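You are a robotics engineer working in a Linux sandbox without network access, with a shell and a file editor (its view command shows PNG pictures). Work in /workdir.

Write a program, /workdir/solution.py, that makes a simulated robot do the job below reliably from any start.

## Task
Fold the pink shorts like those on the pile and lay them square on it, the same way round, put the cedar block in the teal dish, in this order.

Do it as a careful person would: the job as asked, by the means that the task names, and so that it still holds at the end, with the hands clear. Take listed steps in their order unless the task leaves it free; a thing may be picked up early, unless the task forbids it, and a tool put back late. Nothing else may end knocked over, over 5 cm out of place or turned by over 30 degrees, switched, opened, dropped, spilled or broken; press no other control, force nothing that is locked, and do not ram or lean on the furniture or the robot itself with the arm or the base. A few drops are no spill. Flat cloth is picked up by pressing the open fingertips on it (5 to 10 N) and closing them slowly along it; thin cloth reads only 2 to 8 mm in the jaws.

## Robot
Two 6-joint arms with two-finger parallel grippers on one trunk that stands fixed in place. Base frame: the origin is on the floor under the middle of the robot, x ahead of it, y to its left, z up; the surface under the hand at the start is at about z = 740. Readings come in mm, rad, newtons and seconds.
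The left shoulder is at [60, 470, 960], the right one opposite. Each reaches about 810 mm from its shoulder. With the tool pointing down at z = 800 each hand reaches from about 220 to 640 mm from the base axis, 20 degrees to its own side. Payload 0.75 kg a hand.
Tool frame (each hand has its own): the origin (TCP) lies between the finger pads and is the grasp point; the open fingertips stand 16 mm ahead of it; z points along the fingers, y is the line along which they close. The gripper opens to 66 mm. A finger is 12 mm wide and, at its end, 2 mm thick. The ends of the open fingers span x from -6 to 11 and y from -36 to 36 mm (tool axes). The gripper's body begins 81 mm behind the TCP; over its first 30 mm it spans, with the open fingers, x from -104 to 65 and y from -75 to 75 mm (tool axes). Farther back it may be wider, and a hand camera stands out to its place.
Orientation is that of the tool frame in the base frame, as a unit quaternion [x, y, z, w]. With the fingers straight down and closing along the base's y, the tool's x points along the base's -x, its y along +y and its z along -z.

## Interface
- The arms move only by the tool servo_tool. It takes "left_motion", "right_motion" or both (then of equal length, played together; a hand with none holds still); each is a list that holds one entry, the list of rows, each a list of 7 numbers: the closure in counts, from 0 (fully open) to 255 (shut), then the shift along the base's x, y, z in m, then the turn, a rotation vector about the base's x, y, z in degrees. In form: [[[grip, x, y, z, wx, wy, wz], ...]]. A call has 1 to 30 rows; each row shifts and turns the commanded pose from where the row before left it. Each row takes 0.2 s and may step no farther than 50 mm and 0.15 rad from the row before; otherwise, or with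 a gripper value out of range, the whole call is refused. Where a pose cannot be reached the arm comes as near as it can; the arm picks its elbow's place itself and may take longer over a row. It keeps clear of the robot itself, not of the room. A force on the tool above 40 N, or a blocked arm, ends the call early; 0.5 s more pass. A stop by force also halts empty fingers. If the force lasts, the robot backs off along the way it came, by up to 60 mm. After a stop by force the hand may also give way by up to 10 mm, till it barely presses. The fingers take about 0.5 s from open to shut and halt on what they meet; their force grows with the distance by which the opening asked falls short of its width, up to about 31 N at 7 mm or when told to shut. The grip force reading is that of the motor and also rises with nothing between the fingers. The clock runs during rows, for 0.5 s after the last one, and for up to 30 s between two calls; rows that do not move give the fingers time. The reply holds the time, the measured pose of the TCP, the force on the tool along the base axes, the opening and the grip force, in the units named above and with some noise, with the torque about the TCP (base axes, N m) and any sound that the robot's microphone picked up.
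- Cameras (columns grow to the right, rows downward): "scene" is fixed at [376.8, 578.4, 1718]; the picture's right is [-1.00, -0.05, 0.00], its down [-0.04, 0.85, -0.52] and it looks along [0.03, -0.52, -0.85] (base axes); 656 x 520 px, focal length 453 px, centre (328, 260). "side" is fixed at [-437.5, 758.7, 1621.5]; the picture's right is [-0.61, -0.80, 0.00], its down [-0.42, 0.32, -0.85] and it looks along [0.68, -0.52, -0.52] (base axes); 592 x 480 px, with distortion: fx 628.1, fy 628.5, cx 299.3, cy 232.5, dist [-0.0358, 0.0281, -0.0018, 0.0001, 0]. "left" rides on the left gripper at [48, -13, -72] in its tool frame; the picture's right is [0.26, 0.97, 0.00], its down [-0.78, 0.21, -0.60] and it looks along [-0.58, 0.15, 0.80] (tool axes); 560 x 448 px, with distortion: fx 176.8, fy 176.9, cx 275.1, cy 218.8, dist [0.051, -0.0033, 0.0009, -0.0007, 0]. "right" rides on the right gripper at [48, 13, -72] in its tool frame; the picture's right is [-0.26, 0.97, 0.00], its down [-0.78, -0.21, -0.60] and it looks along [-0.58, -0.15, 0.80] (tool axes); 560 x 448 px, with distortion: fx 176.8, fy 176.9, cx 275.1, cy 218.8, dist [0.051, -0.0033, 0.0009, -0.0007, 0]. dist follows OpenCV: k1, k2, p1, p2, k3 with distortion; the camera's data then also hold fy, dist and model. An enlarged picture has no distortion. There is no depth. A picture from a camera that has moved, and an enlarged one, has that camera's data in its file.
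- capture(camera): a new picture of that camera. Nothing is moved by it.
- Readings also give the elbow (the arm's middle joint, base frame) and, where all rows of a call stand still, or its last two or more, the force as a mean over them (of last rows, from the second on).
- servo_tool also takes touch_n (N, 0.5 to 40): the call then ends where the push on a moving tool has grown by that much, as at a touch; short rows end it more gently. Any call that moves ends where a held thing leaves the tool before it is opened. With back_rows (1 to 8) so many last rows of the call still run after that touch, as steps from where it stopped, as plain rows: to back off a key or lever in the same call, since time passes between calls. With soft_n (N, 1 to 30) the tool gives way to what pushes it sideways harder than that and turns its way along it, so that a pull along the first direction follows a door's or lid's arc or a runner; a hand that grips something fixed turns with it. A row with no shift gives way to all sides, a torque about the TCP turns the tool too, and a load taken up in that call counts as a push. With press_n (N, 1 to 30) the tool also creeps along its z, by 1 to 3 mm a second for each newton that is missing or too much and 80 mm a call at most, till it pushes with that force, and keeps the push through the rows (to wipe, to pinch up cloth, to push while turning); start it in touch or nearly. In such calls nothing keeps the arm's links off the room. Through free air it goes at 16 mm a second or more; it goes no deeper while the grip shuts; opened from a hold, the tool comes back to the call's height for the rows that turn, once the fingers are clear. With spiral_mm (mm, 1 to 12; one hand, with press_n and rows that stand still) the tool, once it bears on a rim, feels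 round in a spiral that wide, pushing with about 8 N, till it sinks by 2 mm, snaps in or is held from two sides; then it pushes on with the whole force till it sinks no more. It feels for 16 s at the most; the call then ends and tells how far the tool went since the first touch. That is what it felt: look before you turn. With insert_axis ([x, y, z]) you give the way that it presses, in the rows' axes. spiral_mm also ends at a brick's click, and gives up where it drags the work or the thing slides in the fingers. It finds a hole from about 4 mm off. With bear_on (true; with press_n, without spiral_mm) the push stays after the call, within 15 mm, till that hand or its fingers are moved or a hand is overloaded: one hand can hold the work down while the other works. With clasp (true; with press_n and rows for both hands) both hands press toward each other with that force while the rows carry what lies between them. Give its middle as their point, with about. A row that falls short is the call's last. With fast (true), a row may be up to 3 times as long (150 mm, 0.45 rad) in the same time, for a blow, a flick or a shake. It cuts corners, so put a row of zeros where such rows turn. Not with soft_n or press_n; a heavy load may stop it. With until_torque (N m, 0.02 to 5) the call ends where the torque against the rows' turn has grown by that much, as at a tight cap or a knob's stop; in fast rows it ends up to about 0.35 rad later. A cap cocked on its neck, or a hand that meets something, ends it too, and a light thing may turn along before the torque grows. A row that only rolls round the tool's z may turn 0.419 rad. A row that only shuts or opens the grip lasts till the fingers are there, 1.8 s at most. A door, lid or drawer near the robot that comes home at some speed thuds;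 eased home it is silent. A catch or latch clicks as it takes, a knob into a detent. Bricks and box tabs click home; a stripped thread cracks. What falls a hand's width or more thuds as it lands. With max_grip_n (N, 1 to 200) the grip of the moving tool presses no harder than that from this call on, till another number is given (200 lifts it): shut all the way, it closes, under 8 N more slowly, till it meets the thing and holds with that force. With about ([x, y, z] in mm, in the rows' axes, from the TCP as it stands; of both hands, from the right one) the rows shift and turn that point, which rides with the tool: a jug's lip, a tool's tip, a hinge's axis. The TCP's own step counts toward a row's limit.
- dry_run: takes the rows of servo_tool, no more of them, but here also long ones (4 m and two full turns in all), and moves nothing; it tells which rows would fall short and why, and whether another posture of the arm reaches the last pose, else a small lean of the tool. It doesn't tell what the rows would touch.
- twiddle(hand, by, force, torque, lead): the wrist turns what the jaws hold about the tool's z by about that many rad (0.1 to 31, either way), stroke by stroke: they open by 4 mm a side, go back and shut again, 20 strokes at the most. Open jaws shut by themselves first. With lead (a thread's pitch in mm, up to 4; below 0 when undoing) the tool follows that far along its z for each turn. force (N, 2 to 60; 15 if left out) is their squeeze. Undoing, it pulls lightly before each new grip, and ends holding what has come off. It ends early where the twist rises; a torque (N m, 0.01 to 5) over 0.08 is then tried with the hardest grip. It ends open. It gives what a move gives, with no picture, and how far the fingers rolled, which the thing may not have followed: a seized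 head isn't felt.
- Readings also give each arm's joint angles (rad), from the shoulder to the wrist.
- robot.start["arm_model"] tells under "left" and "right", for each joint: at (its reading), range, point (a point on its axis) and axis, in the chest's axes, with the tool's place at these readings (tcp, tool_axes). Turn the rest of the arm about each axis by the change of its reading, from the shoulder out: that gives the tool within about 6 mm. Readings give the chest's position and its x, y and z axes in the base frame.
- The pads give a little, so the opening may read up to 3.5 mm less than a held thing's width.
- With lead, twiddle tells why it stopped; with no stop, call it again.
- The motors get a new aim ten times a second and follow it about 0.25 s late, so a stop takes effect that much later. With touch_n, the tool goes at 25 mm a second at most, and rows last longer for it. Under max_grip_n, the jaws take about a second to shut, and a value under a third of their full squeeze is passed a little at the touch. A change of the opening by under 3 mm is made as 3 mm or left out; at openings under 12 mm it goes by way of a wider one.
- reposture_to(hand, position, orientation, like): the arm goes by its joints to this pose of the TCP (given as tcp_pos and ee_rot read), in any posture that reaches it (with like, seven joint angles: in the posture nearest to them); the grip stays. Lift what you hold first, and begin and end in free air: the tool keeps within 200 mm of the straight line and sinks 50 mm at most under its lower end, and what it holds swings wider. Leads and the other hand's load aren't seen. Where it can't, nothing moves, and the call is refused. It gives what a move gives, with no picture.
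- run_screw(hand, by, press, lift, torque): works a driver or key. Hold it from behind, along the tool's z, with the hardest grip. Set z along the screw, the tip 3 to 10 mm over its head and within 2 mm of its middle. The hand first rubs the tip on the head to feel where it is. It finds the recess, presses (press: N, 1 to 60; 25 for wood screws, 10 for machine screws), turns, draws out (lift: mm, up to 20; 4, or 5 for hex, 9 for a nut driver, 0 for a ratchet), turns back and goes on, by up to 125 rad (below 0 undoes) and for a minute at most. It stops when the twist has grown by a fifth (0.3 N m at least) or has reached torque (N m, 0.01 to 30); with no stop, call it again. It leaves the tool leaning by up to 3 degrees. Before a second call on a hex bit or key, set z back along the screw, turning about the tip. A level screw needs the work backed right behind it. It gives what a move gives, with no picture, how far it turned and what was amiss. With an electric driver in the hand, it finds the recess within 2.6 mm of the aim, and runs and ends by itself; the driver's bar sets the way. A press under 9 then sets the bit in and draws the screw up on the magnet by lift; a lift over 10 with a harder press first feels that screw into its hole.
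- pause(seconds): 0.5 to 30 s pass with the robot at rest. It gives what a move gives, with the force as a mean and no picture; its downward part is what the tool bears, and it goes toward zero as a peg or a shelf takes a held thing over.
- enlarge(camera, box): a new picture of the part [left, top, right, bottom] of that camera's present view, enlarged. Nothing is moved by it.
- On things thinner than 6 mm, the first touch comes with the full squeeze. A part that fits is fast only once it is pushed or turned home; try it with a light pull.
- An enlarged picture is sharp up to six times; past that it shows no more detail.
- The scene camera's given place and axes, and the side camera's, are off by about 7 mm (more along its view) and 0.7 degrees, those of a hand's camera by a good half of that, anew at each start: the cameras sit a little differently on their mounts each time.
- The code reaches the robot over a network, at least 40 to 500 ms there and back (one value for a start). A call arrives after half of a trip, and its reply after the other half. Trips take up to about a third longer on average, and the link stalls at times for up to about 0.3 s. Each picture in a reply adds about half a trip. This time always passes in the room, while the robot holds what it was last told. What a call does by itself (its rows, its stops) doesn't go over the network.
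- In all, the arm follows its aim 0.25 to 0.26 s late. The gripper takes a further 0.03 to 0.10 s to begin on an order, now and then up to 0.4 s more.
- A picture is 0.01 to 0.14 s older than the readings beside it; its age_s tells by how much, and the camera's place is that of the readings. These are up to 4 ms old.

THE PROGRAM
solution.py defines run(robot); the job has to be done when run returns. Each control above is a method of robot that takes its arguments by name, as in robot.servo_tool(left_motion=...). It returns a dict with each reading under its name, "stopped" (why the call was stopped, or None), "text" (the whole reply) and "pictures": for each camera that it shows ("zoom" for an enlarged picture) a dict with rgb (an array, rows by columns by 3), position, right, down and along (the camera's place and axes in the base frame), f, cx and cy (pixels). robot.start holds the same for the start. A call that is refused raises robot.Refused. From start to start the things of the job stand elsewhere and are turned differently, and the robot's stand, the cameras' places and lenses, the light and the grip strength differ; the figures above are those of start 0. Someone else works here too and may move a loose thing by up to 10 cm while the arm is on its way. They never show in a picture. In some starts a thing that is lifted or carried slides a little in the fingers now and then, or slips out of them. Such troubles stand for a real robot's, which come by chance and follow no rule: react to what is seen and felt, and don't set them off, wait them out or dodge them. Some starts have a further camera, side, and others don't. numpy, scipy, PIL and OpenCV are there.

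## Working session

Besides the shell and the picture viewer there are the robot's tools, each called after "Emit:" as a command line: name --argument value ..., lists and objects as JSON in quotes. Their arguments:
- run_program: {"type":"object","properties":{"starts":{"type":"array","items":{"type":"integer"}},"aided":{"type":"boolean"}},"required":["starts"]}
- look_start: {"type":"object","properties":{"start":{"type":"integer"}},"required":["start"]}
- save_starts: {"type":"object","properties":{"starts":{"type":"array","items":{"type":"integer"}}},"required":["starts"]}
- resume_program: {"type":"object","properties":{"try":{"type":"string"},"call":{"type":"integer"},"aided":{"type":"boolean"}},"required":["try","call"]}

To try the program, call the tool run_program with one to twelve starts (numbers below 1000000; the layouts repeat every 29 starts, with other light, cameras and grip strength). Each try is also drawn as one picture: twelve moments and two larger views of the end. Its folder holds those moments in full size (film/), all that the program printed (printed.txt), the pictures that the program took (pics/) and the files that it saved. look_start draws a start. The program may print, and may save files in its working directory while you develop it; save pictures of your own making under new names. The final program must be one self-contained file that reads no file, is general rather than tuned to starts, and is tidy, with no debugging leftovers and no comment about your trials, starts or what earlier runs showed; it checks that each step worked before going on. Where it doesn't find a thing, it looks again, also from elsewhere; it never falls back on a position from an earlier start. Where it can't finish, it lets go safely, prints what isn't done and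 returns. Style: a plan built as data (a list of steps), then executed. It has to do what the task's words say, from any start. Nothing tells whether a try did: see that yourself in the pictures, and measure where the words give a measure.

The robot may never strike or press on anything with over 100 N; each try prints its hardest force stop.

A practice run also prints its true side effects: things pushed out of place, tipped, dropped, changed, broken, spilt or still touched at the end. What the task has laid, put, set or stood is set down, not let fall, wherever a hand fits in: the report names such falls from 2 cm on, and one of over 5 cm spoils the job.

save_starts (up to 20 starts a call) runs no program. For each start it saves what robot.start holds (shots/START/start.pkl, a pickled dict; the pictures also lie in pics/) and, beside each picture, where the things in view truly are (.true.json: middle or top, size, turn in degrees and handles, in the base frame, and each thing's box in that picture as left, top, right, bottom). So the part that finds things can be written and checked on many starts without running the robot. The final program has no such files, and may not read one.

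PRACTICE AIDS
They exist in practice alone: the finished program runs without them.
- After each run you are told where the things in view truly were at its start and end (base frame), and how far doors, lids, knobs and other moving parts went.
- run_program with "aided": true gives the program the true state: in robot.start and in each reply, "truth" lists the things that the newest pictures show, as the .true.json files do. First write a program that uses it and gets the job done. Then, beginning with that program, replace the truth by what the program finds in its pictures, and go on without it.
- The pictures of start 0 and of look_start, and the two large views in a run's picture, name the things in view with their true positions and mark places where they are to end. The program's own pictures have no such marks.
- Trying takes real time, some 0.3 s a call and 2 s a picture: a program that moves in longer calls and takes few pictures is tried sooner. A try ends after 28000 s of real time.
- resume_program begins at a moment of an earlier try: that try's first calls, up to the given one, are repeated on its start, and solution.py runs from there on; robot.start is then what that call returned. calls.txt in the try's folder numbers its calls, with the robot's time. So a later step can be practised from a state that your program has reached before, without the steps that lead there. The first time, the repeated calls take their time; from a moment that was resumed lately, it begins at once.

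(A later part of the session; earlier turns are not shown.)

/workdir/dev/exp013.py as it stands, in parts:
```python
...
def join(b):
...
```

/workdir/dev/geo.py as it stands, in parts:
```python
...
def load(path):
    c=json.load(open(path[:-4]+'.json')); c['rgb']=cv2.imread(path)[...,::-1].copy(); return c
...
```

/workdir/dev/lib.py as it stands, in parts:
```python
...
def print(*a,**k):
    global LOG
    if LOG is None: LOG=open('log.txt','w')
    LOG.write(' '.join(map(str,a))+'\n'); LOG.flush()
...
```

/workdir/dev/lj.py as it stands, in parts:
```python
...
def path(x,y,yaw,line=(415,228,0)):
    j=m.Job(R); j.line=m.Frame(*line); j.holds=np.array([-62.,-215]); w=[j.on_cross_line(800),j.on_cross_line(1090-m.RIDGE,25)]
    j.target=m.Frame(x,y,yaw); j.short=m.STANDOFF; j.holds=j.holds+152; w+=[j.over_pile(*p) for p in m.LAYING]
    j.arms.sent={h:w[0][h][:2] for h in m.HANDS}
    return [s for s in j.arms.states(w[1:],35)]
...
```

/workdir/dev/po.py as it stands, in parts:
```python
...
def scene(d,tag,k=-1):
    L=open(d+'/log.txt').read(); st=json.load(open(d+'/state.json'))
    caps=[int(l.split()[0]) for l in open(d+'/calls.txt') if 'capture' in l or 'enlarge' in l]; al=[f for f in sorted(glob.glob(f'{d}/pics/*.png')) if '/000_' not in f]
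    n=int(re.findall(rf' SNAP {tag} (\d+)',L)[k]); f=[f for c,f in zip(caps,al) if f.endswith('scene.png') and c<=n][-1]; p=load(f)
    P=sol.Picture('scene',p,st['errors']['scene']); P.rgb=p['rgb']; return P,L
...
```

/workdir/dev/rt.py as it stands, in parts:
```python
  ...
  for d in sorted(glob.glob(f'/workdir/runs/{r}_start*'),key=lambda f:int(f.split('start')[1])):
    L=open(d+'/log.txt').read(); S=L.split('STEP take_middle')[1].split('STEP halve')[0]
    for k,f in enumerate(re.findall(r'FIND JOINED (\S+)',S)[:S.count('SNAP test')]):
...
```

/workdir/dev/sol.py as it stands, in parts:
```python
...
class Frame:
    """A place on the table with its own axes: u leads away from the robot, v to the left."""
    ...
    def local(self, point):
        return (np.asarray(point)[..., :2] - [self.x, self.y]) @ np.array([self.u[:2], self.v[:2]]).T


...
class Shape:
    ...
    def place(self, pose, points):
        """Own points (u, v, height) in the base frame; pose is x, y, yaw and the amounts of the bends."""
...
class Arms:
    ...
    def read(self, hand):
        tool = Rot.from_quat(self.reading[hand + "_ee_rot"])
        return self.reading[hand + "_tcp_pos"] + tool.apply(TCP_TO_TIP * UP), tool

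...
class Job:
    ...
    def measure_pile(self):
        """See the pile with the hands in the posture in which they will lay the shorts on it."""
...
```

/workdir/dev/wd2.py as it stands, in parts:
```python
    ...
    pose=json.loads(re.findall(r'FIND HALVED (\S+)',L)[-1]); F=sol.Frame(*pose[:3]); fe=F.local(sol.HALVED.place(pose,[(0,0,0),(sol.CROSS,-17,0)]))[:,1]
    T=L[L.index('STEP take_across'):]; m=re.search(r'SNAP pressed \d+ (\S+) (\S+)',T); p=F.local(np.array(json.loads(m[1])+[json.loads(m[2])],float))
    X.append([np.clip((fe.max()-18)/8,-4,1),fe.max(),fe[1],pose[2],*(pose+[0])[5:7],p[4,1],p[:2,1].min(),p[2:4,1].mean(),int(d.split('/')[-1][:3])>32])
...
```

```bash
cd /workdir/dev; sed -n 1,60p mv.py; python3 - <<'E'
import json
t=json.load(open('/workdir/runs/039_start223/state.json'))['truth']
for k in('pink shorts','folded blue shorts'): print(k,t[k])
E
```

```text
import sys,glob,cv2,json,numpy as np
sys.path.insert(0,'/workdir/dev')
from geo import *
import sol
# usage: mv.py view cols width run tags [starts]   view: scene/side/left/right (raw), top (scene from above), htop (right cam from above), ltop
view,cols,W,run,tags=sys.argv[1],int(sys.argv[2]),int(sys.argv[3]),sys.argv[4],sys.argv[5].split(','); ims=[]
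ds=sorted(glob.glob(f'/workdir/runs/{run}_start*'),key=lambda f:int(f.split('start')[1]))
cam={'top':'scene','half':'scene','pack':'right','spack':'scene','ltop':'left','rtop':'right'}.get(view,view)
for d in ds:
    s=d.split('start')[1]
    if len(sys.argv)>6 and s not in sys.argv[6:]: continue
    L=open(d+'/log.txt').read().split('\n'); st=json.load(open(d+'/state.json')); caps=[int(l.split()[0]) for l in open(d+'/calls.txt') if 'capture' in l or 'enlarge' in l]; al=[f for f in sorted(glob.glob(f'{d}/pics/*.png')) if '/000_' not in f]; fs=[(n,f) for n,f in zip(caps,al) if f.endswith(cam+'.png')]
    for tag in tags:
        n=int(tag) if tag.isdigit() else next((int(l.split()[2]) for l in L[::-1] if l.startswith(f' SNAP {tag} ')),None)
        if n is None: continue
        f=[f for k,f in fs if k<=n][-1]; p=load(f); im=p['rgb']; P=sol.Picture(cam,p,st['errors'][cam],np.array(p['position'])+100.2*np.array(p['along'])-12.7*np.array(p['down']) if cam in sol.HANDS else None)
        def rect(F,u,v,z,s):
            U,V=np.meshgrid(np.arange(*u,-s),np.arange(*v,-s),indexing='ij'); uv=P.pixels(F.at(U,V,z)).astype(np.float32)
            return cv2.remap(p['rgb'],uv[...,0],uv[...,1],cv2.INTER_CUBIC)
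        if view in('top','ltop','rtop'): im=grid(rect(sol.Frame(0,0,0),(800,120),(480,-560),746,1.5),(120,800),(-560,480),1.5)
        elif view=='half': im=grid(rect(sol.Frame(0,0,0),(740,140),(300,-180),748,1),(140,740),(-180,300),1)
        elif view in('pack','spack'):
            t=[l for l in L if l.startswith(f' RESULT {tag} ')][-1].split(); im=rect(sol.Frame(*json.loads(t[-2]),float(t[-1])),(200,-200),(220,-220),783,.8); cv2.rectangle(im,(77,76),(473,424),(0,255,0),1)
        elif cam in('scene','side'):
            uv=project(p,np.array([[x,y,z] for x in(170,720) for y in(-480,330) for z in(740,950)]))
            lo=np.maximum(np.nanmin(uv,0),0).astype(int); hi=np.minimum(np.nanmax(uv,0),im.shape[1::-1]).astype(int); im=im[lo[1]:hi[1],lo[0]:hi[0]]
        H=int(W*(0.8 if view in('scene','side','left','right') else im.shape[0]/im.shape[1])); k=min(W/im.shape[1],H/im.shape[0])
        im=cv2.resize(im,None,fx=k,fy=k,interpolation=cv2.INTER_AREA if k<1 else cv2.INTER_CUBIC); o=np.zeros((H,W,3),np.uint8); o[:im.shape[0],:im.shape[1]]=im[:H,:W]
        cv2.putText(o,f'{s} {tag}',(4,H-6),0,0.55,(0,255,0),2); ims.append(o)
while len(ims)%cols: ims.append(ims[0]*0)
cv2.imwrite('/workdir/dev/v.png',np.vstack([np.hstack(ims[i:i+cols]) for i in range(0,len(ims),cols)])[...,::-1])
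pink shorts {'name': 'pink shorts', 'centre': [333.0, -451.0, 782.0], 'corners': [[237.0, -306.0, 793.0], [201.0, -588.0, 785.0], [390.0, -643.0, 771.0], [461.0, -306.0, 781.0]], 'top_z': 803.0, 'own_corners': [[398.0, -617.0, 741.0], [390.0, -643.0, 771.0], [472.0, -459.0, 772.0], [448.0, -524.0, 790.0]], 'lies_open': 0.31, 'neck': [461.0, -331.0, 785.0]}
folded blue shorts {'name': 'folded blue shorts', 'centre': [340.0, -458.0, 764.0], 'size': [317.0, 278.0, 16.0], 'yaw': -91.0, 'tilt': 0, 'foot_top_z': [756.0, 772.0]}
```

```bash
cd /workdir/dev; cat > wd3.py <<'E'
import sys,glob,re,json,itertools,numpy as np
sys.path.insert(0,'/workdir/dev'); import sol
rows=[];N=[]
for d in sorted(sum([glob.glob(f'/workdir/runs/{r}_start*') for r in sys.argv[1:]],[])):
    L=open(d+'/log.txt').read(); run=int(d.split('/')[-1][:3])
    if 'SNAP laid2' not in L or 'loosen:' in L or 'RESULT end' not in L: continue
    T=L[L.index('STEP take_across'):]; S=lambda t:np.array((lambda m:json.loads(m[1])+[json.loads(m[2])])(re.search(rf'SNAP {t} \d+ (\S+) (\S+)',T)),float)
    tip=lambda h,t:np.array(json.loads(re.findall(rf' {h}(\[\S+\]) e',T[:T.index('SNAP '+t)])[-1]),float)
    pose=json.loads(re.findall(r'FIND HALVED (\S+)',L)[-1]); F=sol.Frame(*pose[:3]); fe=F.local(sol.HALVED.place(pose,[(0,0,0),(sol.CROSS,-17,0),(-480,-30,0)]))[:,1]
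    P,Q,H=S('pressed'),S('test2'),S('hang2'); p,q=F.local(P),F.local(Q); l,r=F.local(tip('l','shut')),F.local(tip('r','shut'))
    def ext(m):
        E=np.vstack([np.array(json.loads(m[0]))[:,:2],json.loads(m[2])]); return np.ptp(E[:,1])-317
    W1=ext(re.findall(r'RESULT laid2 \S+ (\S+) (\S+) C(\S+) pile',L)[0]); W=ext(re.findall(r'RESULT end \S+ (\S+) (\S+) C(\S+) pile',L)[-1]); seen=np.array(re.search(r'beyond \[([^]]*)\]',L)[1].split(),float)
    m=re.findall(r'RESULT hang2 \S+ (\S+) (\S+) C(\S+) pile',L)[0]; h=np.array(json.loads(m[0]))
    slant=np.clip((fe[:2].max()-18)/8,-4,1) if run<39 else np.clip(fe[:2].max()/20-2.6,-4,-1)
    w=re.findall(r' w=(\S+)',re.findall(r'take_across:.*',T)[0])
    rows.append(dict(W1=W1,W=W,Wseen=seen[1]+seen[3],hangW=ext(m),slant=slant,ang=-np.degrees(np.arctan2(l[0]-r[0],l[1]-r[1])),yaw=pose[2],y=pose[1],x=pose[0],fe0=fe[0],fe1=fe[1],fe2=fe[2],b2=pose[5],b3=pose[6],Hv=p[:2,1].min(),Hu=p[:2,0].mean(),dH=p[1,1]-p[0,1],Sv=p[4,1],Su=p[4,0],Wv=p[2:4,1].mean(),dW=p[2,1]-p[3,1],Wu=p[2:4,0].mean(),
       gS=(p-q)[4,0],gW=(p-q)[2:4,0].mean(),gH=(q-p)[:2,0].mean(),vS=(q-p)[4,1],vH=(q-p)[:2,1].mean(),zS=h[4,2]-h[2:4,2].mean(),zH=h[:2,2].mean()-h[2:4,2].mean(),wl=float(w[0]),wr=float(w[1]),span=l[1]-r[1])); N.append(d.split('/')[-1].replace('_start','/'))
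D={k:np.array([r[k] for r in rows]) for k in rows[0]}; y=(D['W1']+D['W']+D['Wseen'])/3
if __name__=='__main__':
    print(' '*8,*[f'{k:>4.4}' for k in D])
    for i in np.argsort(y): print(f'{N[i]:8}',*[f'{D[k][i]:4.0f}' for k in D])
    print('sd      ',*[f'{D[k].std():4.1f}' for k in D]); print('corr    ',*[f'{100*np.corrcoef(y,D[k])[0,1]:4.0f}' for k in D]); print(len(y),y.mean(),y.std())
    def fit(ks):
        M=np.c_[np.ones(len(y)),np.array([D[k] for k in ks]).T]; c=np.linalg.lstsq(M,y,rcond=None)[0]; h=np.einsum('ij,ji->i',M,np.linalg.pinv(M)); return ((y-M@c)/(1-h)).std().round(1),ks,c.round(2).tolist()
    for pool in('slant ang yaw y x fe0 fe1 fe2 b2 b3 wl wr span',' '.join(list(D)[4:]),' '.join(list(D)[3:])):
        for n in(1,2,3,4): print(*min(fit(k) for k in itertools.combinations(pool.split(),n)))
E
python3 wd3.py 032 033 037 038 039
```

```text
Traceback (most recent call last):
  File "/workdir/dev/wd3.py", line 17, in <module>
    rows.append(dict(W1=W1,W=W,Wseen=seen[1]+seen[3],hangW=ext(m),slant=slant,ang=-np.degrees(np.arctan2(l[0]-r[0],l[1]-r[1])),yaw=pose[2],y=pose[1],x=pose[0],fe0=fe[0],fe1=fe[1],fe2=fe[2],b2=pose[5],b3=pose[6],Hv=p[:2,1].min(),Hu=p[:2,0].mean(),dH=p[1,1]-p[0,1],Sv=p[4,1],Su=p[4,0],Wv=p[2:4,1].mean(),dW=p[2,1]-p[3,1],Wu=p[2:4,0].mean(),
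                                                                                                                                                                                                           ~~~~^^^
IndexError: list index out of range
```

```bash
cd /workdir/dev; sed -i 's/b3=pose\[6\]/b3=(pose+[0])[6]/' wd3.py; python3 wd3.py 032 033 037 038 039
```

```text
           W1    W Wsee hang slan  ang  yaw    y    x  fe0  fe1  fe2   b2   b3   Hv   Hu   dH   Sv   Su   Wv   dW   Wu   gS   gW   gH   vS   vH   zS   zH   wl   wr span
038/2     -33  -19  -21  -69   -4   -7   -8  230  684  -20  -40  -56  -34    8 -312 -476   10  -26  -14 -168   60  -27   23   31   27    2    8  -24   23    6    7  129
038/12    -22  -25  -16  -65   -4   -6   -5  246  671  -28  -43  -55  -26    2 -315 -469    1  -30   -7 -183   50  -18   21   30   27   -6    3  -10   47    7    8  129
037/108   -21  -20  -20  -44   -3   -4   -8  232  688   -7  -34  -57  -43   -9 -317 -447   -4  -22  -12 -182   56    5    5   20   26   -8   10   -8   78    7    8  138
038/55    -25  -22  -14  -43   -3   -4   -5  230  673   -6  -16  -23  -20    2 -302 -475   23  -13  -10 -197   18   -5   16   37   30  -19    5  -19   36    7    7  158
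032/21    -18  -17  -18  -42   -4   -5  -10  221  704  -18  -40  -57   15    0 -318 -478    1  -19  -26 -208    6  -13   16   34   26   -7    8  -11   16    7    8  133
037/132   -19  -17  -11  -42   -3   -3   -8  210  694   -5  -27  -44  -37   -4 -311 -468  -12   -1  -13 -186   16    1   32   38   25  -10    3   -6   39    7    7  152
038/161   -18  -17   -9  -24   -3   -3   -5  217  684   -6  -24  -39  -35   -1 -314 -476  -28   -5  -18 -169   60  -35   15   21   16  -14   11  -15   22    9    7  154
037/142   -30  -25   11  -57   -4   -5   -3  271  667  -53  -51  -46   -8  -19 -308 -477    6  -53  -13 -241    2  -17   19   37   12   -6    4  -37    9    8    9  123
033/62    -16  -15  -11  -38   -3   -3   -2  224  688   -6  -27  -44  -34    6 -305 -473   -7  -18  -18 -164   33  -40   36   29   31    5    3  -11   36    7    8  152
038/14    -15  -19   -8  -35   -4   -2   -4  249  691  -27  -38  -46  -32    1 -323 -471   -8  -27  -16 -163   75  -31   15   34   28  -20    3  -10   40    8    8  135
039/203   -18  -10  -12  -40   -3   -5   -5  242  679  -12  -23  -29  -13    8 -312 -467   13  -14   -1 -171   68  -33   27   29   27   -6    9  -10   58    8    6  151
032/101   -19  -13   -7  -34   -4   -4    0  245  664  -10  -22  -31    0    0 -306 -465  -28  -15    5 -174   61  -42   19   21   36  -14    0  -12   50    7    8  152
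032/104   -16  -17   -2  -67   -2   -1  -11  142  670   -1  -27  -48   -8    0 -306 -449   -0   -6   -2 -145  112  -32   14   30   29  -22   -5   -4   51    8    7  148
039/229   -17  -16   -2  -33   -3   -5   -9  220  677  -12  -34  -52  -32   11 -314 -460   14  -16  -21 -192  -17   -6   26   40   22   -4   -6  -34   26    7    7  140
038/6     -11  -12  -11  -31   -1   -2   -6  196  660   11  -24  -53  -39    7 -316 -407   -1   -4  -16 -182   28   -2   21   28   21  -15    4   -1   43    7    8  147
039/200   -12  -12   -9  -19   -3   -4   -9  216  688   -1  -25  -43  -31   -4 -314 -471   -4   -7  -20 -158   86  -29   24   31   32   -6    3    1   32    8    8  150
038/92    -13  -11   -7  -47   -2   -3   -3  215  677    6  -18  -37  -38   16 -302 -459  -11    5   -7 -148   42  -34   20   16   21   -2   13  -12   42    7   10  150
038/87     -9  -12   -7  -53   -4   -5   -5  232  687  -13  -28  -39  -21   -3 -299 -468   -4  -14   -2 -167   54  -25   17   13   23    4   11    2   59    7    8  143
032/111   -18  -15    5  -25   -4   -3   -6  240  674  -17  -32  -43  -13    0 -311 -464   -6  -15   -9 -200   14    5   26   38   36   -4    1   -7   44    7    6  146
039/55    -12   -8   -7  -32   -3   -3   -5  231  669   -9  -19  -25  -21   -3 -303 -471   20  -11   -9 -169   67  -43   16   23   33  -12   -1  -18   30    8    7  159
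033/29     -9   -6   -8  -59   -3   -6   -5  241  684   -9  -32  -51  -13    2 -302 -464   -1  -19    0 -172   54  -30   24   15   21    9   10   -8   55    7    7  139
039/14    -16   -6   -1  -34   -4   -5   -7  238  695  -21  -39  -52  -28    2 -318 -473   -5  -17  -16 -161   79  -30   21   35   29  -15    3   -2   38    7    7  134
032/96    -10    2  -11  -32   -2   -5   -6  228  685    2  -24  -45   -8    0 -317 -462    5  -13   -8 -166   75  -44   19   19   23  -13    9   -4   32    8    8  145
033/11     -8   -7   -4  -42   -3   -3   -0  242  681  -10  -27  -41  -16   -1 -320 -473   16  -20  -10 -171   62  -45   35   28   19   -1    7   10   28    7    8  150
032/83    -10   -9    3  -41   -2   -2   -7  207  697    5  -29  -58   33    0 -319 -469   -2   -0  -28 -164   41  -24   22   26   25   -9    8    8   12    7    8  149
032/114    -9   -5   -2  -37   -2   -5   -8  210  666    2  -20  -37  -11    0 -304 -453   10   -8    5 -160   84  -22   16   29   38  -23   -4  -18   88    6    7  155
037/145    -7   -7    1  -36   -4   -5   -6  249  687  -16  -37  -55  -23    2 -322 -464   -7  -29   -5 -182   50  -27   29   23   31    7   11    3   57    6    9  137
033/38     -2   -2   -5  -32   -3   -3   -6  232  684   -5  -26  -44  -19   -8 -318 -468  -12  -10  -12 -167   69  -34   38   28   31   -8    6   19   18    8    6  148
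032/93     -2    0   -3  -47   -2   -4   -5  210  667   -2  -25  -43  -12    0 -304 -457   -2   -7  -11 -187   23    2   23   33   41  -11  -13   -8   58    6    6  148
032/117    -5    5    1  -44   -3   -4   -7  203  682   -3  -26  -44   -5    0 -308 -457    8  -19   -1 -149   48  -24   39   31   30   10    8   -2   52    7    7  144
037/63      3    2   -4  -27   -3   -3   -1  235  672   -2  -22  -39  -26    3 -304 -472  -20   -9   -8 -174   34  -22   25   26   26   -3    8  -10   47    7    7  153
033/45     -4    1    5  -32   -4   -5   -3  240  684  -32  -42  -47  -32   -2 -327 -477  -19  -32  -13 -192   63  -36   21   28   34  -16   -4   -7   32    7    7  134
033/34      0    3    1  -33   -3   -5   -4  228  681  -10  -29  -44  -20   -1 -308 -467  -25  -15   -3 -171   40  -27   19   23   32   -3    1   -7   69    6    8  146
037/136    -6    6    4  -16   -1   -1   -2  228  682   13  -17  -42  -27   -6 -306 -464    1   -4  -11 -152   85  -34   29   26   31  -16    6   -0   29    7    8  152
033/40      1    3    1  -24   -2   -2   -3  224  686    1  -24  -45  -28   -8 -312 -465    1   -5  -12 -189   26   -3   35   36   30   -7    8   13   36    7    6  154
039/218    -1   -2   12  -42   -3   -2   -7  183  698  -10  -44  -72  -44    5 -334 -457   -1  -13  -27 -184   22  -12   30   28    6    7   15   17   22    7    8  136
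037/74      2    0    8  -32   -4   -5   -8  212  685  -11  -32  -49  -30    8 -313 -480   -9   -3  -24 -154   73  -33   13   31   37  -24   -1   -9   34    7    6  138
033/16      1    4    9  -20   -4   -4   -6  220  688  -16  -30  -40  -31   -7 -312 -469  -17  -14  -10 -177   58  -24   26   27   32  -14    2    0   52    8    7  144
037/58      9   10   -1  -40   -4   -9   -8  234  685  -15  -35  -50  -16   10 -311 -469  -11  -22   -2 -155   89  -31   31   13   14   16   13   30   38    9    8  131
032/36      2    1   17  -27   -2   -4    1  242  686   -1  -11  -17  -20    0 -325 -477   47   -5  -13 -194   -4   -9   35   41   36   -3   -2   22   38   10    8  170
037/100     7   13    0  -35   -3   -4   -5  221  698   -3  -28  -49  -35   -1 -317 -476   11  -10  -17 -193   25   -7   37   40   31   -3    4    6   42    7   10  147
038/9       3   12   10  -29   -2   -1    4  258  668    2  -23  -43   -3  -35 -303 -455   -2  -17   -1 -185   48  -27   36   16   26   -5    8   18   36    6    7  158
039/9      12   13    2   -3   -3   -4   -5  229  682   -3  -27  -47  -20    1 -326 -464  -33   -6  -10 -162   79  -40   33   29   33  -10   -4   23   38    8    8  149
033/65      9   13   12  -23   -3   -4   -4  242  695   -9  -21  -30  -28    6 -317 -473   57   -8  -25 -195    9  -12   38   32   27    5    7   28   34    7    8  152
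038/129    17   17    4  -14   -3   -4   -3  226  683   -5  -25  -42  -24   -2 -308 -469   -4    1  -10 -171   33  -21   28   23   39   -3    0    2   60    7    7  148
039/44     10   15   16  -55   -3   -6   -9  196  680  -10  -37  -60  -40   -1 -306 -457   -9  -13  -21 -188   39  -15   27   27   12   -0    7   14   29    8    8  136
037/131    10   13   19  -45   -3   -1   -8  174  681   -9  -39  -64  -57   19 -345 -426  -14  -14  -41 -175   51  -10   14   31   14   -8   10   16   30    7    9  140
037/106    11   12   20  -32   -4   -5   -8  199  682  -21  -26  -27  -25    5 -291 -479   13   -8  -19 -163   41  -28   37   32   22    6    0   -7   32    7    8  146
033/42     16   17   10  -32   -4   -3   -5  234  679  -11  -42  -68  -27  -12 -333 -460    1  -13  -16 -168   68  -41   28   26   29   -8    8    0   47    7    7  135
039/129    14   22   10  -10   -3   -3   -2  236  679   -9  -28  -44  -23   -0 -313 -469   -2   -8   -7 -174   51  -27   29   29   36   -7   -0    5   56    9    7  148
038/165    12   16   20  -22    0    1   -5  220  687   18  -16  -45  -16  -12 -325 -455   -8   -9  -13 -174   65    2   54   44   33    5    3   18   30    7    7  161
039/223    21   23   12  -10   -2   -1   -3  227  684   19  -14  -42  -15  -29 -322 -455   10  -16  -16 -176   69   -8   49   42   14    2    7   10   25    7    7  160
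039/216    16   17   23  -37   -3   -4   -1  235  674    0  -26  -47  -37    5 -308 -468   -8   -1   -9 -166   56  -24   36   16   26   10    8    9   50    8    8  150
038/44     17   26   26  -46   -3   -2   -9  175  693   -3  -35  -61  -36    4 -335 -455  -10   -7  -23 -143  107  -50   29   28   25   -8    4   21   34    7    8  141
037/78     22   23   35  -20   -1   -1   -6  208  693   10  -19  -43  -42  -12 -324 -469   14  -14  -20 -158   96  -43   37   22   24   -1    2   10   20    9    8  155
032/107    40   42   22  -16    1   -2   -3  225  698   22  -16  -48   29    0 -326 -464   12   -7  -28 -149   95  -36   44   21   40    4    1   30   38    7    7  161
sd       14.7 14.9 12.2 14.0  1.0  1.8  2.9 21.6  9.5 12.6  8.5 10.5 16.2  8.9 10.0 12.2 15.7  9.6  8.8 17.3 28.0 14.3  9.6  7.4  7.6  9.0  5.3 14.7 15.3  0.8  0.8  9.5
corr       97   97   89   50   41   31   17  -19   23   43   25   -9   -1  -18  -35   10    7   31  -31   25   26  -14   62   -5    6   33   -7   71   -6   15   -9   29
56 -0.8511904761904759 13.19600703839497
12.4 ('fe0',) [2.27, 0.46]
12.3 ('fe0', 'wl') [-17.38, 0.46, 2.7]
12.2 ('yaw', 'x', 'fe0') [-230.28, 0.83, 0.35, 0.41]
12.2 ('slant', 'yaw', 'y', 'x') [-226.8, 2.79, 2.04, -0.23, 0.43]
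9.7 ('zS',) [-0.9, 0.63]
9.2 ('gS', 'zS') [-12.36, 0.43, 0.47]
9.0 ('gS', 'vH', 'zS') [-9.24, 0.39, -0.49, 0.52]
8.8 ('Su', 'Wu', 'gS', 'zH') [-61.58, -0.88, -0.28, 0.97, 0.43]
9.7 ('zS',) [-0.9, 0.63]
9.2 ('gS', 'zS') [-12.36, 0.43, 0.47]
9.0 ('gS', 'vH', 'zS') [-9.24, 0.39, -0.49, 0.52]
8.8 ('Su', 'Wu', 'gS', 'zH') [-61.58, -0.88, -0.28, 0.97, 0.43]
```

```bash
cd /workdir/dev; cat > wd4.py <<'E'
from wd3 import *
X=[]
for n in N:
    r,s=n.split('/'); L=open(f'/workdir/runs/{r}_start{s}/log.txt').read(); T=L[L.index('STEP take_across'):]; pose=json.loads(re.findall(r'FIND HALVED (\S+)',L)[-1]); F=sol.Frame(*pose[:3]); o={}
    for h in 'lr':
        pat=rf' {h}(\[\S+\]) e(\S+) F(\S+) w=(\S+) g=\S+ M(\S+) a(\S+) tilt=(\S+)'
        A=[[np.array(json.loads(x),float) for x in m] for m in re.findall(pat,T[:T.index('SNAP pressed')])]; B=[[np.array(json.loads(x),float) for x in m] for m in re.findall(pat,T[T.index('SNAP pressed'):T.index('SNAP test2')])]
        free,pr,p2,shut,up=A[0],A[-1],B[3],B[4],B[5]; sg=1 if h=='l' else -1
        o.update({h+'u':F.local(pr[0])[0],h+'u2':F.local(p2[0])[0],h+'du':F.local(shut[0])[0]-F.local(p2[0])[0],h+'tilt':pr[6]*sg,h+'tilt2':shut[6]*sg,h+'My':(pr[4]-free[4])@F.v,h+'My2':p2[4]@F.v,h+'ay':(pr[5]-free[5])@F.v,h+'ay2':(shut[5]-p2[5])@F.v,h+'Fz':p2[2][2],h+'z':p2[0][2],h+'w1':B[0][3],h+'g1':shut[2]@F.u})
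    m=re.search(r'STEP measure_pile.*?FIND PILE \S+ \S+ \S+ \S+ l(\[\S+?\])off(\S+) r(\[\S+?\])off(\S+)',L,re.S); l,lo,r_,ro=[np.array(json.loads(x)) for x in m.groups()]
    o.update(lsk=l[1],rsk=r_[1],loff=lo[0],roff=ro[0],loffz=lo[2],roffz=ro[2]); X.append(o)
for k in X[0]: D[k]=np.array([x[k] for x in X],float)
D['du']=D['lu']-D['ru']; D['du2']=D['lu2']-D['ru2']; D['angp']=-np.degrees(D['du2']/D['span']); D['dev']=D['angp']-D['slant']
ks=list(X[0])+['du','du2','angp','dev']
for k in ks: print(f'{k}: {D[k].mean():.2f} sd {D[k].std():.2f} y {np.corrcoef(y,D[k])[0,1]:.2f} gS {np.corrcoef(D["gS"],D[k])[0,1]:.2f} gW {np.corrcoef(D["gW"]-D["gH"],D[k])[0,1]:.2f}')
def fit(ks):
    M=np.c_[np.ones(len(y)),np.array([D[k] for k in ks]).T]; c=np.linalg.lstsq(M,y,rcond=None)[0]; h=np.einsum('ij,ji->i',M,np.linalg.pinv(M)); return ((y-M@c)/(1-h)).std().round(1),ks,c.round(2).tolist()
pool=ks+'slant yaw y x fe0 fe1 fe2 b2 b3 wl wr span'.split()
for n in(1,2,3,4): print(*min(fit(k) for k in itertools.combinations(pool,n)))
print(fit(('fe0','slant')),fit(('fe0','dev')),fit(('fe0','slant','dev','Hv')))
E
python3 wd4.py 032 033 037 038 039
```

```text
lu: -254.76 sd 2.71 y 0.07 gS 0.16 gW -0.27
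lu2: -253.63 sd 3.59 y -0.09 gS -0.05 gW -0.25
ldu: 3.97 sd 1.42 y -0.05 gS 0.09 gW 0.10
ltilt: -0.88 sd 0.44 y -0.41 gS -0.31 gW -0.00
ltilt2: -0.04 sd 0.81 y -0.19 gS -0.13 gW -0.17
lMy: -0.04 sd 0.22 y 0.37 gS 0.32 gW -0.07
lMy2: 0.26 sd 0.25 y 0.27 gS 0.21 gW -0.10
lay: -0.25 sd 0.49 y 0.36 gS 0.25 gW -0.15
lay2: -0.57 sd 0.48 y -0.16 gS -0.17 gW 0.19
lFz: 17.30 sd 2.30 y -0.28 gS -0.16 gW -0.15
lz: 747.09 sd 4.48 y -0.65 gS -0.62 gW -0.07
lw1: 35.42 sd 0.78 y -0.21 gS -0.30 gW -0.21
lg1: -2.24 sd 2.77 y -0.08 gS 0.09 gW 0.19
ru: -261.45 sd 4.21 y 0.28 gS 0.36 gW -0.05
ru2: -259.61 sd 4.16 y 0.13 gS 0.28 gW 0.01
rdu: 0.83 sd 1.87 y 0.16 gS -0.02 gW 0.03
rtilt: -0.13 sd 0.67 y 0.19 gS -0.23 gW -0.19
rtilt2: 0.28 sd 0.69 y 0.10 gS -0.23 gW -0.17
rMy: 0.13 sd 0.24 y -0.14 gS -0.33 gW -0.31
rMy2: 0.25 sd 0.18 y -0.21 gS -0.31 gW -0.21
ray: -0.67 sd 0.16 y 0.05 gS -0.17 gW 0.06
ray2: -0.32 sd 0.22 y -0.08 gS 0.12 gW 0.02
rFz: 13.21 sd 2.78 y 0.02 gS 0.01 gW 0.18
rz: 745.18 sd 2.56 y -0.55 gS -0.29 gW -0.02
rw1: 35.61 sd 0.83 y 0.10 gS 0.03 gW -0.23
rg1: -1.19 sd 4.98 y -0.05 gS -0.01 gW -0.05
lsk: -0.50 sd 0.87 y -0.42 gS -0.61 gW -0.07
rsk: -0.15 sd 0.48 y -0.39 gS -0.21 gW -0.26
loff: -0.57 sd 3.43 y 0.22 gS 0.48 gW 0.12
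roff: -2.07 sd 2.27 y 0.36 gS 0.24 gW 0.19
loffz: 7.95 sd 4.98 y 0.26 gS 0.39 gW -0.13
roffz: 1.80 sd 4.10 y 0.31 gS 0.25 gW 0.19
du: 6.69 sd 3.06 y -0.32 gS -0.36 gW -0.17
du2: 5.98 sd 3.37 y -0.26 gS -0.40 gW -0.27
angp: -2.39 sd 1.40 y 0.27 gS 0.40 gW 0.22
dev: 0.45 sd 1.15 y -0.05 gS 0.10 gW 0.37
10.4 ('lz',) [1432.41, -1.92]
9.7 ('lz', 'rz') [2409.86, -1.51, -1.72]
9.4 ('lz', 'rMy', 'rz') [2894.04, -1.77, 15.64, -2.11]
9.0 ('lz', 'ru2', 'rtilt', 'rz') [2616.76, -1.76, -0.75, 5.1, -2.01]
(np.float64(12.6), ('fe0', 'slant'), [6.2, 0.33, 1.68]) (np.float64(12.6), ('fe0', 'dev'), [2.17, 0.46, 0.28]) (np.float64(12.3), ('fe0', 'slant', 'dev', 'Hv'), [-133.38, 0.35, 0.98, -0.75, -0.44])
```

```bash
cd /workdir; python3 dev/mv.py half 4 400 039 halved
```

```text
(no output)
```

View /workdir/dev/v.png

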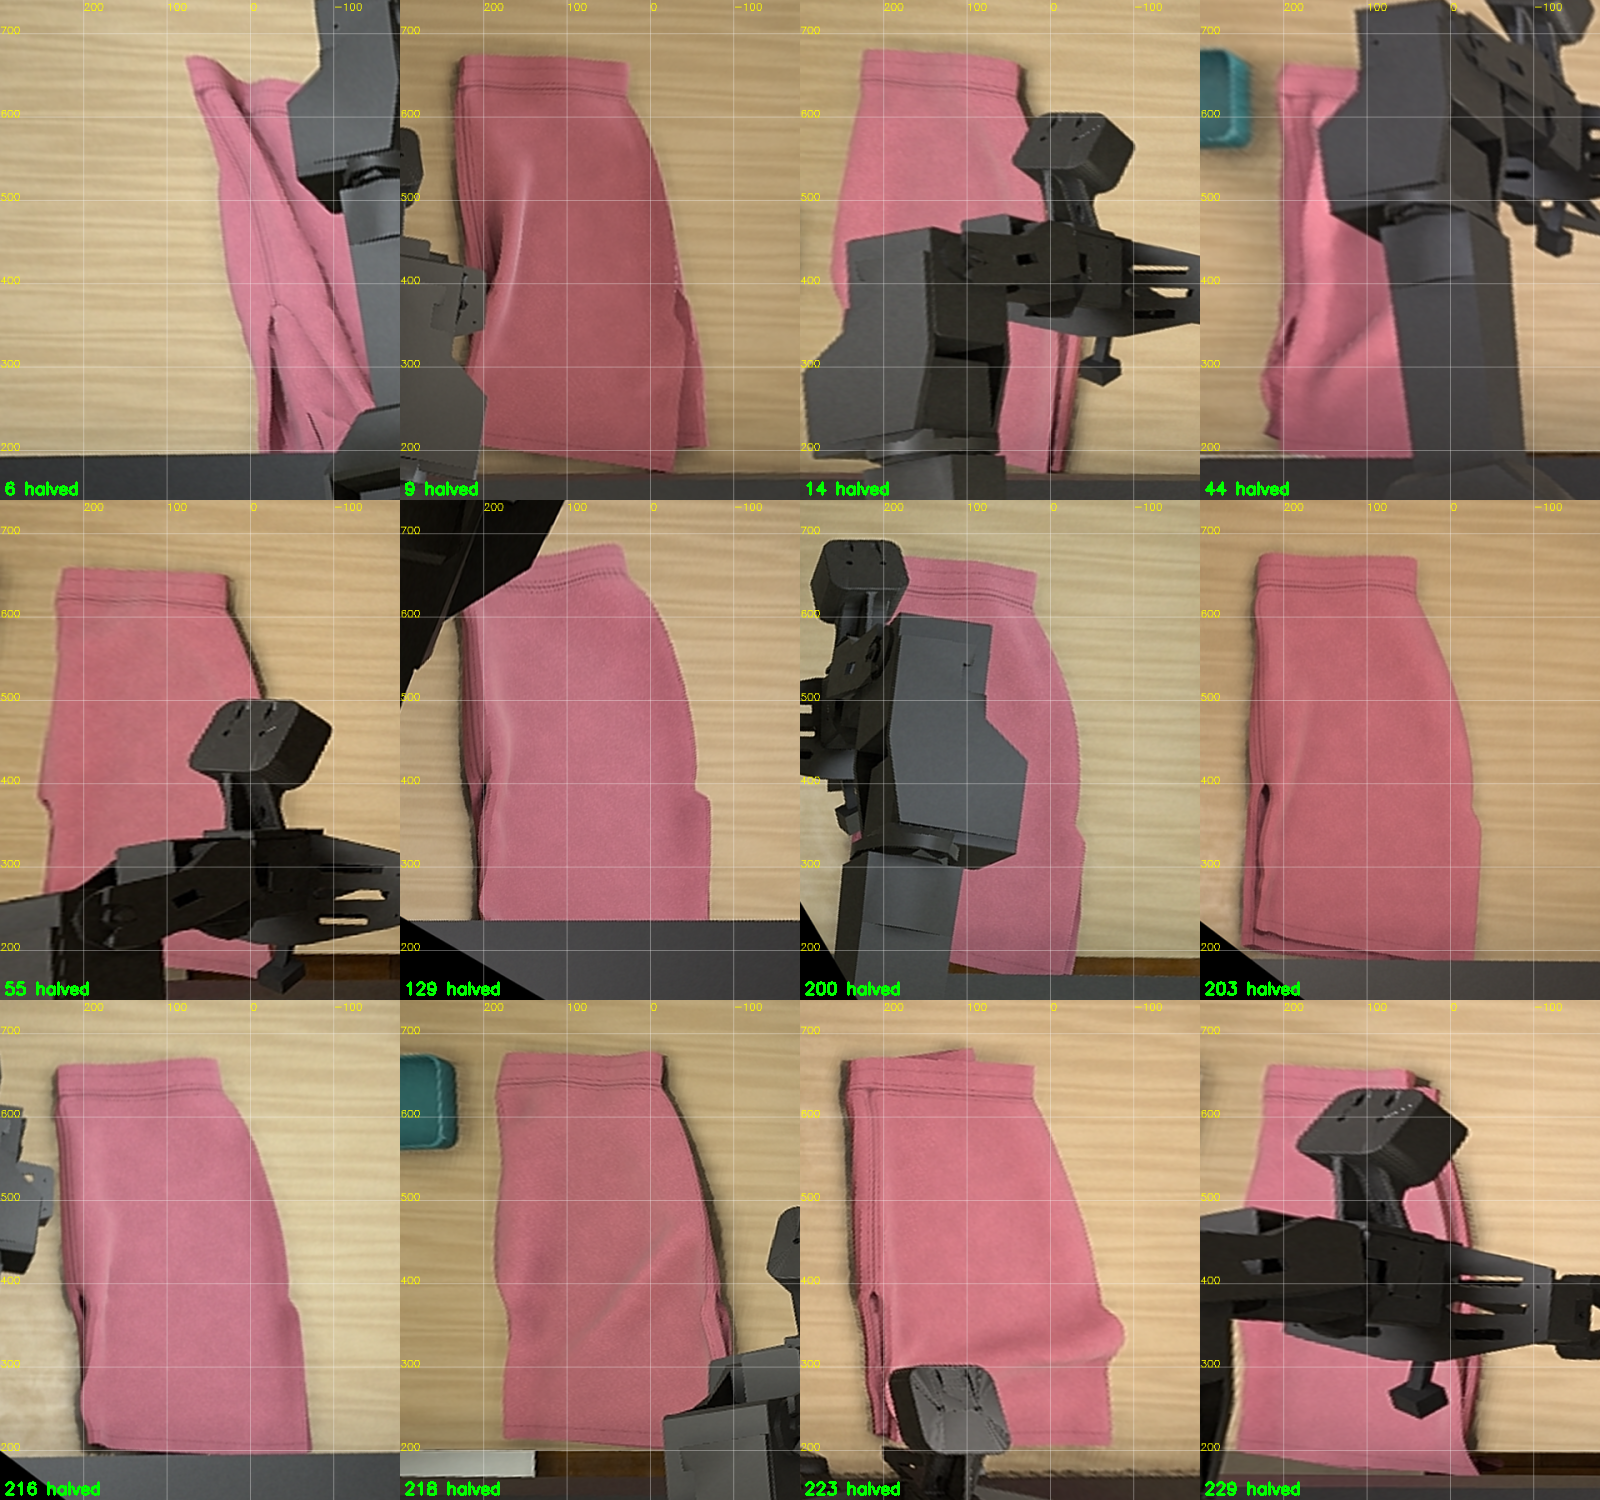

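```bash
cd /workdir/dev; cat > wd5.py <<'E'
import io,contextlib
with contextlib.redirect_stdout(io.StringIO()):
    from wd4 import *
Y=[]
for n in N:
    r,s=n.split('/'); L=open(f'/workdir/runs/{r}_start{s}/log.txt').read(); c=re.search(r' CAL .*',L)[0]; o={}
    for h in('left','right','scene'):
        e=json.loads(re.search(h+r'(\[\S+?\])',c)[1]); o.update({h[0].upper()+k:v for k,v in zip(('rx','ry','rz','tx','ty','tz'),e)})
    p=json.load(open(sorted(glob.glob(f'/workdir/runs/{r}_start{s}/pics/*scene.json'))[0])); pos=p.get('position') or p.get('pos'); o.update(camx=pos[0],camy=pos[1],side=float('side[' in c))
    T=L[L.index('STEP take_middle'):]; z=re.findall(r' l\[\S+,(\d+)\] e',T[:T.index('SNAP pressed')])[-1]; o['lzmid']=float(z); o['rzmid']=float(re.findall(r' r\[\S+,(\d+)\] e',T[:T.index('SNAP pressed')])[-1])
    Y.append(o)
for k in Y[0]: D[k]=np.array([x[k] for x in Y],float)
D['Lry2']=D['Lry']+D['lsk']; D['Rry2']=D['Rry']+D['rsk']
C=lambda a,b:round(np.corrcoef(a,b)[0,1],2)
if __name__=='__main__':
  for k in list(Y[0])+['Lry2','Rry2','loffz','roffz','lsk','rsk','fe0','fe1','slant','dev','Hv','Sv','lz','rz','gS','zS','dW']: print(f'{k:6} {D[k].mean():7.1f} sd {D[k].std():5.1f} y {C(y,D[k]):5} lz {C(D["lz"],D[k]):5} rz {C(D["rz"],D[k]):5} gS {C(D["gS"],D[k]):5}')
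  for ks in(('lz','rz','dev'),('lz','rz','slant'),('lz','rz','angp'),('lz','rz','fe0','dev'),('lz','rz','fe0','slant','dev','Hv'),('lz','rz','Hv','Sv','angp')): print(fit(ks))
  pool=[k for k in D if k not in 'W1 W Wseen hangW Hv Hu dH Sv Su Wv dW Wu gS gW gH vS vH zS zH'.split()]
  for n in(2,3): print(*sorted(fit(k) for k in itertools.combinations(pool,n))[:4],sep='\n')
E
python3 wd5.py 032 033 037 038 039
```

```text
Lrx       -0.4 sd   2.3 y -0.56 lz  0.67 rz  0.11 gS -0.69
Lry        1.6 sd   2.0 y   0.6 lz -0.95 rz -0.52 gS   0.5
Lrz        0.2 sd   1.3 y   0.1 lz -0.01 rz -0.31 gS -0.06
Ltx       -0.9 sd   2.3 y  -0.4 lz  0.53 rz  0.15 gS -0.21
Lty        3.2 sd   3.6 y -0.09 lz -0.16 rz -0.08 gS -0.17
Ltz        2.6 sd   3.8 y   0.2 lz -0.14 rz  0.03 gS  0.12
Rrx        0.2 sd   2.2 y  0.49 lz -0.36 rz  -0.8 gS  0.31
Rry        1.1 sd   2.2 y  0.42 lz -0.43 rz -0.55 gS   0.2
Rrz        0.1 sd   2.1 y -0.01 lz  0.01 rz  0.38 gS  0.08
Rtx        0.2 sd   1.7 y -0.08 lz -0.01 rz  0.25 gS  0.03
Rty       -1.6 sd   3.5 y  0.12 lz   0.0 rz -0.13 gS  0.19
Rtz       -0.1 sd   3.7 y  0.35 lz -0.44 rz -0.12 gS  0.27
Srx        0.0 sd   0.4 y -0.11 lz   0.0 rz  0.07 gS  0.03
Sry        0.2 sd   0.3 y -0.27 lz  0.27 rz  0.31 gS -0.28
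Srz       -0.1 sd   0.3 y  0.15 lz -0.18 rz  -0.3 gS  0.36
Stx        0.7 sd   2.0 y   0.3 lz -0.31 rz -0.24 gS -0.01
Sty       -2.1 sd   4.9 y  -0.1 lz  0.17 rz  0.15 gS -0.13
Stz       -0.0 sd   3.3 y   0.1 lz   0.0 rz -0.07 gS  0.12
camx     307.9 sd 260.0 y  0.08 lz -0.35 rz -0.03 gS  0.24
camy    -369.6 sd 663.7 y  0.28 lz -0.35 rz -0.09 gS  0.36
side       0.6 sd   0.5 y -0.01 lz -0.02 rz  0.03 gS  0.08
lzmid    750.8 sd   3.7 y  0.49 lz -0.75 rz -0.55 gS  0.32
rzmid    742.6 sd   3.8 y -0.53 lz   0.5 rz  0.87 gS -0.27
Lry2       1.1 sd   1.6 y  0.52 lz -0.79 rz -0.56 gS  0.29
Rry2       1.0 sd   1.9 y  0.38 lz -0.42 rz -0.51 gS  0.18
loffz      7.9 sd   5.0 y  0.26 lz -0.21 rz  0.16 gS  0.39
roffz      1.8 sd   4.1 y  0.31 lz -0.35 rz -0.01 gS  0.25
lsk       -0.5 sd   0.9 y -0.42 lz  0.72 rz  0.16 gS -0.61
rsk       -0.1 sd   0.5 y -0.39 lz  0.23 rz  0.42 gS -0.21
fe0       -6.8 sd  12.6 y  0.43 lz -0.42 rz -0.59 gS  0.44
fe1      -28.3 sd   8.5 y  0.25 lz -0.37 rz -0.32 gS  0.38
slant     -2.8 sd   1.0 y  0.41 lz -0.47 rz -0.59 gS  0.42
dev        0.4 sd   1.2 y -0.05 lz -0.21 rz -0.09 gS   0.1
Hv      -314.1 sd  10.0 y -0.35 lz  0.23 rz  0.31 gS -0.15
Sv       -12.9 sd   9.6 y  0.31 lz -0.27 rz -0.59 gS  0.17
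lz       747.1 sd   4.5 y -0.65 lz   1.0 rz  0.42 gS -0.62
rz       745.2 sd   2.6 y -0.55 lz  0.42 rz   1.0 gS -0.29
gS        26.7 sd   9.6 y  0.62 lz -0.62 rz -0.29 gS   1.0
zS         0.1 sd  14.7 y  0.71 lz  -0.4 rz -0.36 gS  0.59
dW        51.7 sd  28.0 y  0.26 lz -0.21 rz -0.14 gS -0.01
(np.float64(9.6), ('lz', 'rz', 'dev'), [2502.71, -1.63, -1.72, -2.24])
(np.float64(10.0), ('lz', 'rz', 'slant'), [2525.56, -1.55, -1.84, -0.61])
(np.float64(9.4), ('lz', 'rz', 'angp'), [3023.33, -1.83, -2.24, -2.66])
(np.float64(9.6), ('lz', 'rz', 'fe0', 'dev'), [2645.34, -1.68, -1.87, -0.06, -2.41])
(np.float64(9.5), ('lz', 'rz', 'fe0', 'slant', 'dev', 'Hv'), [2471.0, -1.74, -1.69, 0.21, -3.87, -3.2, -0.26])
(np.float64(9.5), ('lz', 'rz', 'Hv', 'Sv', 'angp'), [2754.17, -1.79, -2.01, -0.23, 0.02, -2.88])
(np.float64(9.4), ('rz', 'Lrx'), [1883.98, -2.53, -2.94])
(np.float64(9.7), ('lz', 'rz'), [2409.86, -1.51, -1.72])
(np.float64(9.8), ('lz', 'Rrx'), [1197.04, -1.6, 1.76])
(np.float64(9.9), ('Lrx', 'Rrx'), [-2.31, -2.91, 2.5])
(np.float64(9.1), ('rz', 'roff', 'Lrx'), [1751.86, -2.35, 1.25, -2.8])
(np.float64(9.1), ('rz', 'roffz', 'Lrx'), [1891.83, -2.54, 0.65, -2.69])
(np.float64(9.2), ('ang', 'rz', 'Lrx'), [2416.8, -1.73, -3.25, -3.19])
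(np.float64(9.2), ('rtilt', 'rz', 'Lrx'), [1859.23, 3.86, -2.5, -2.99])
```

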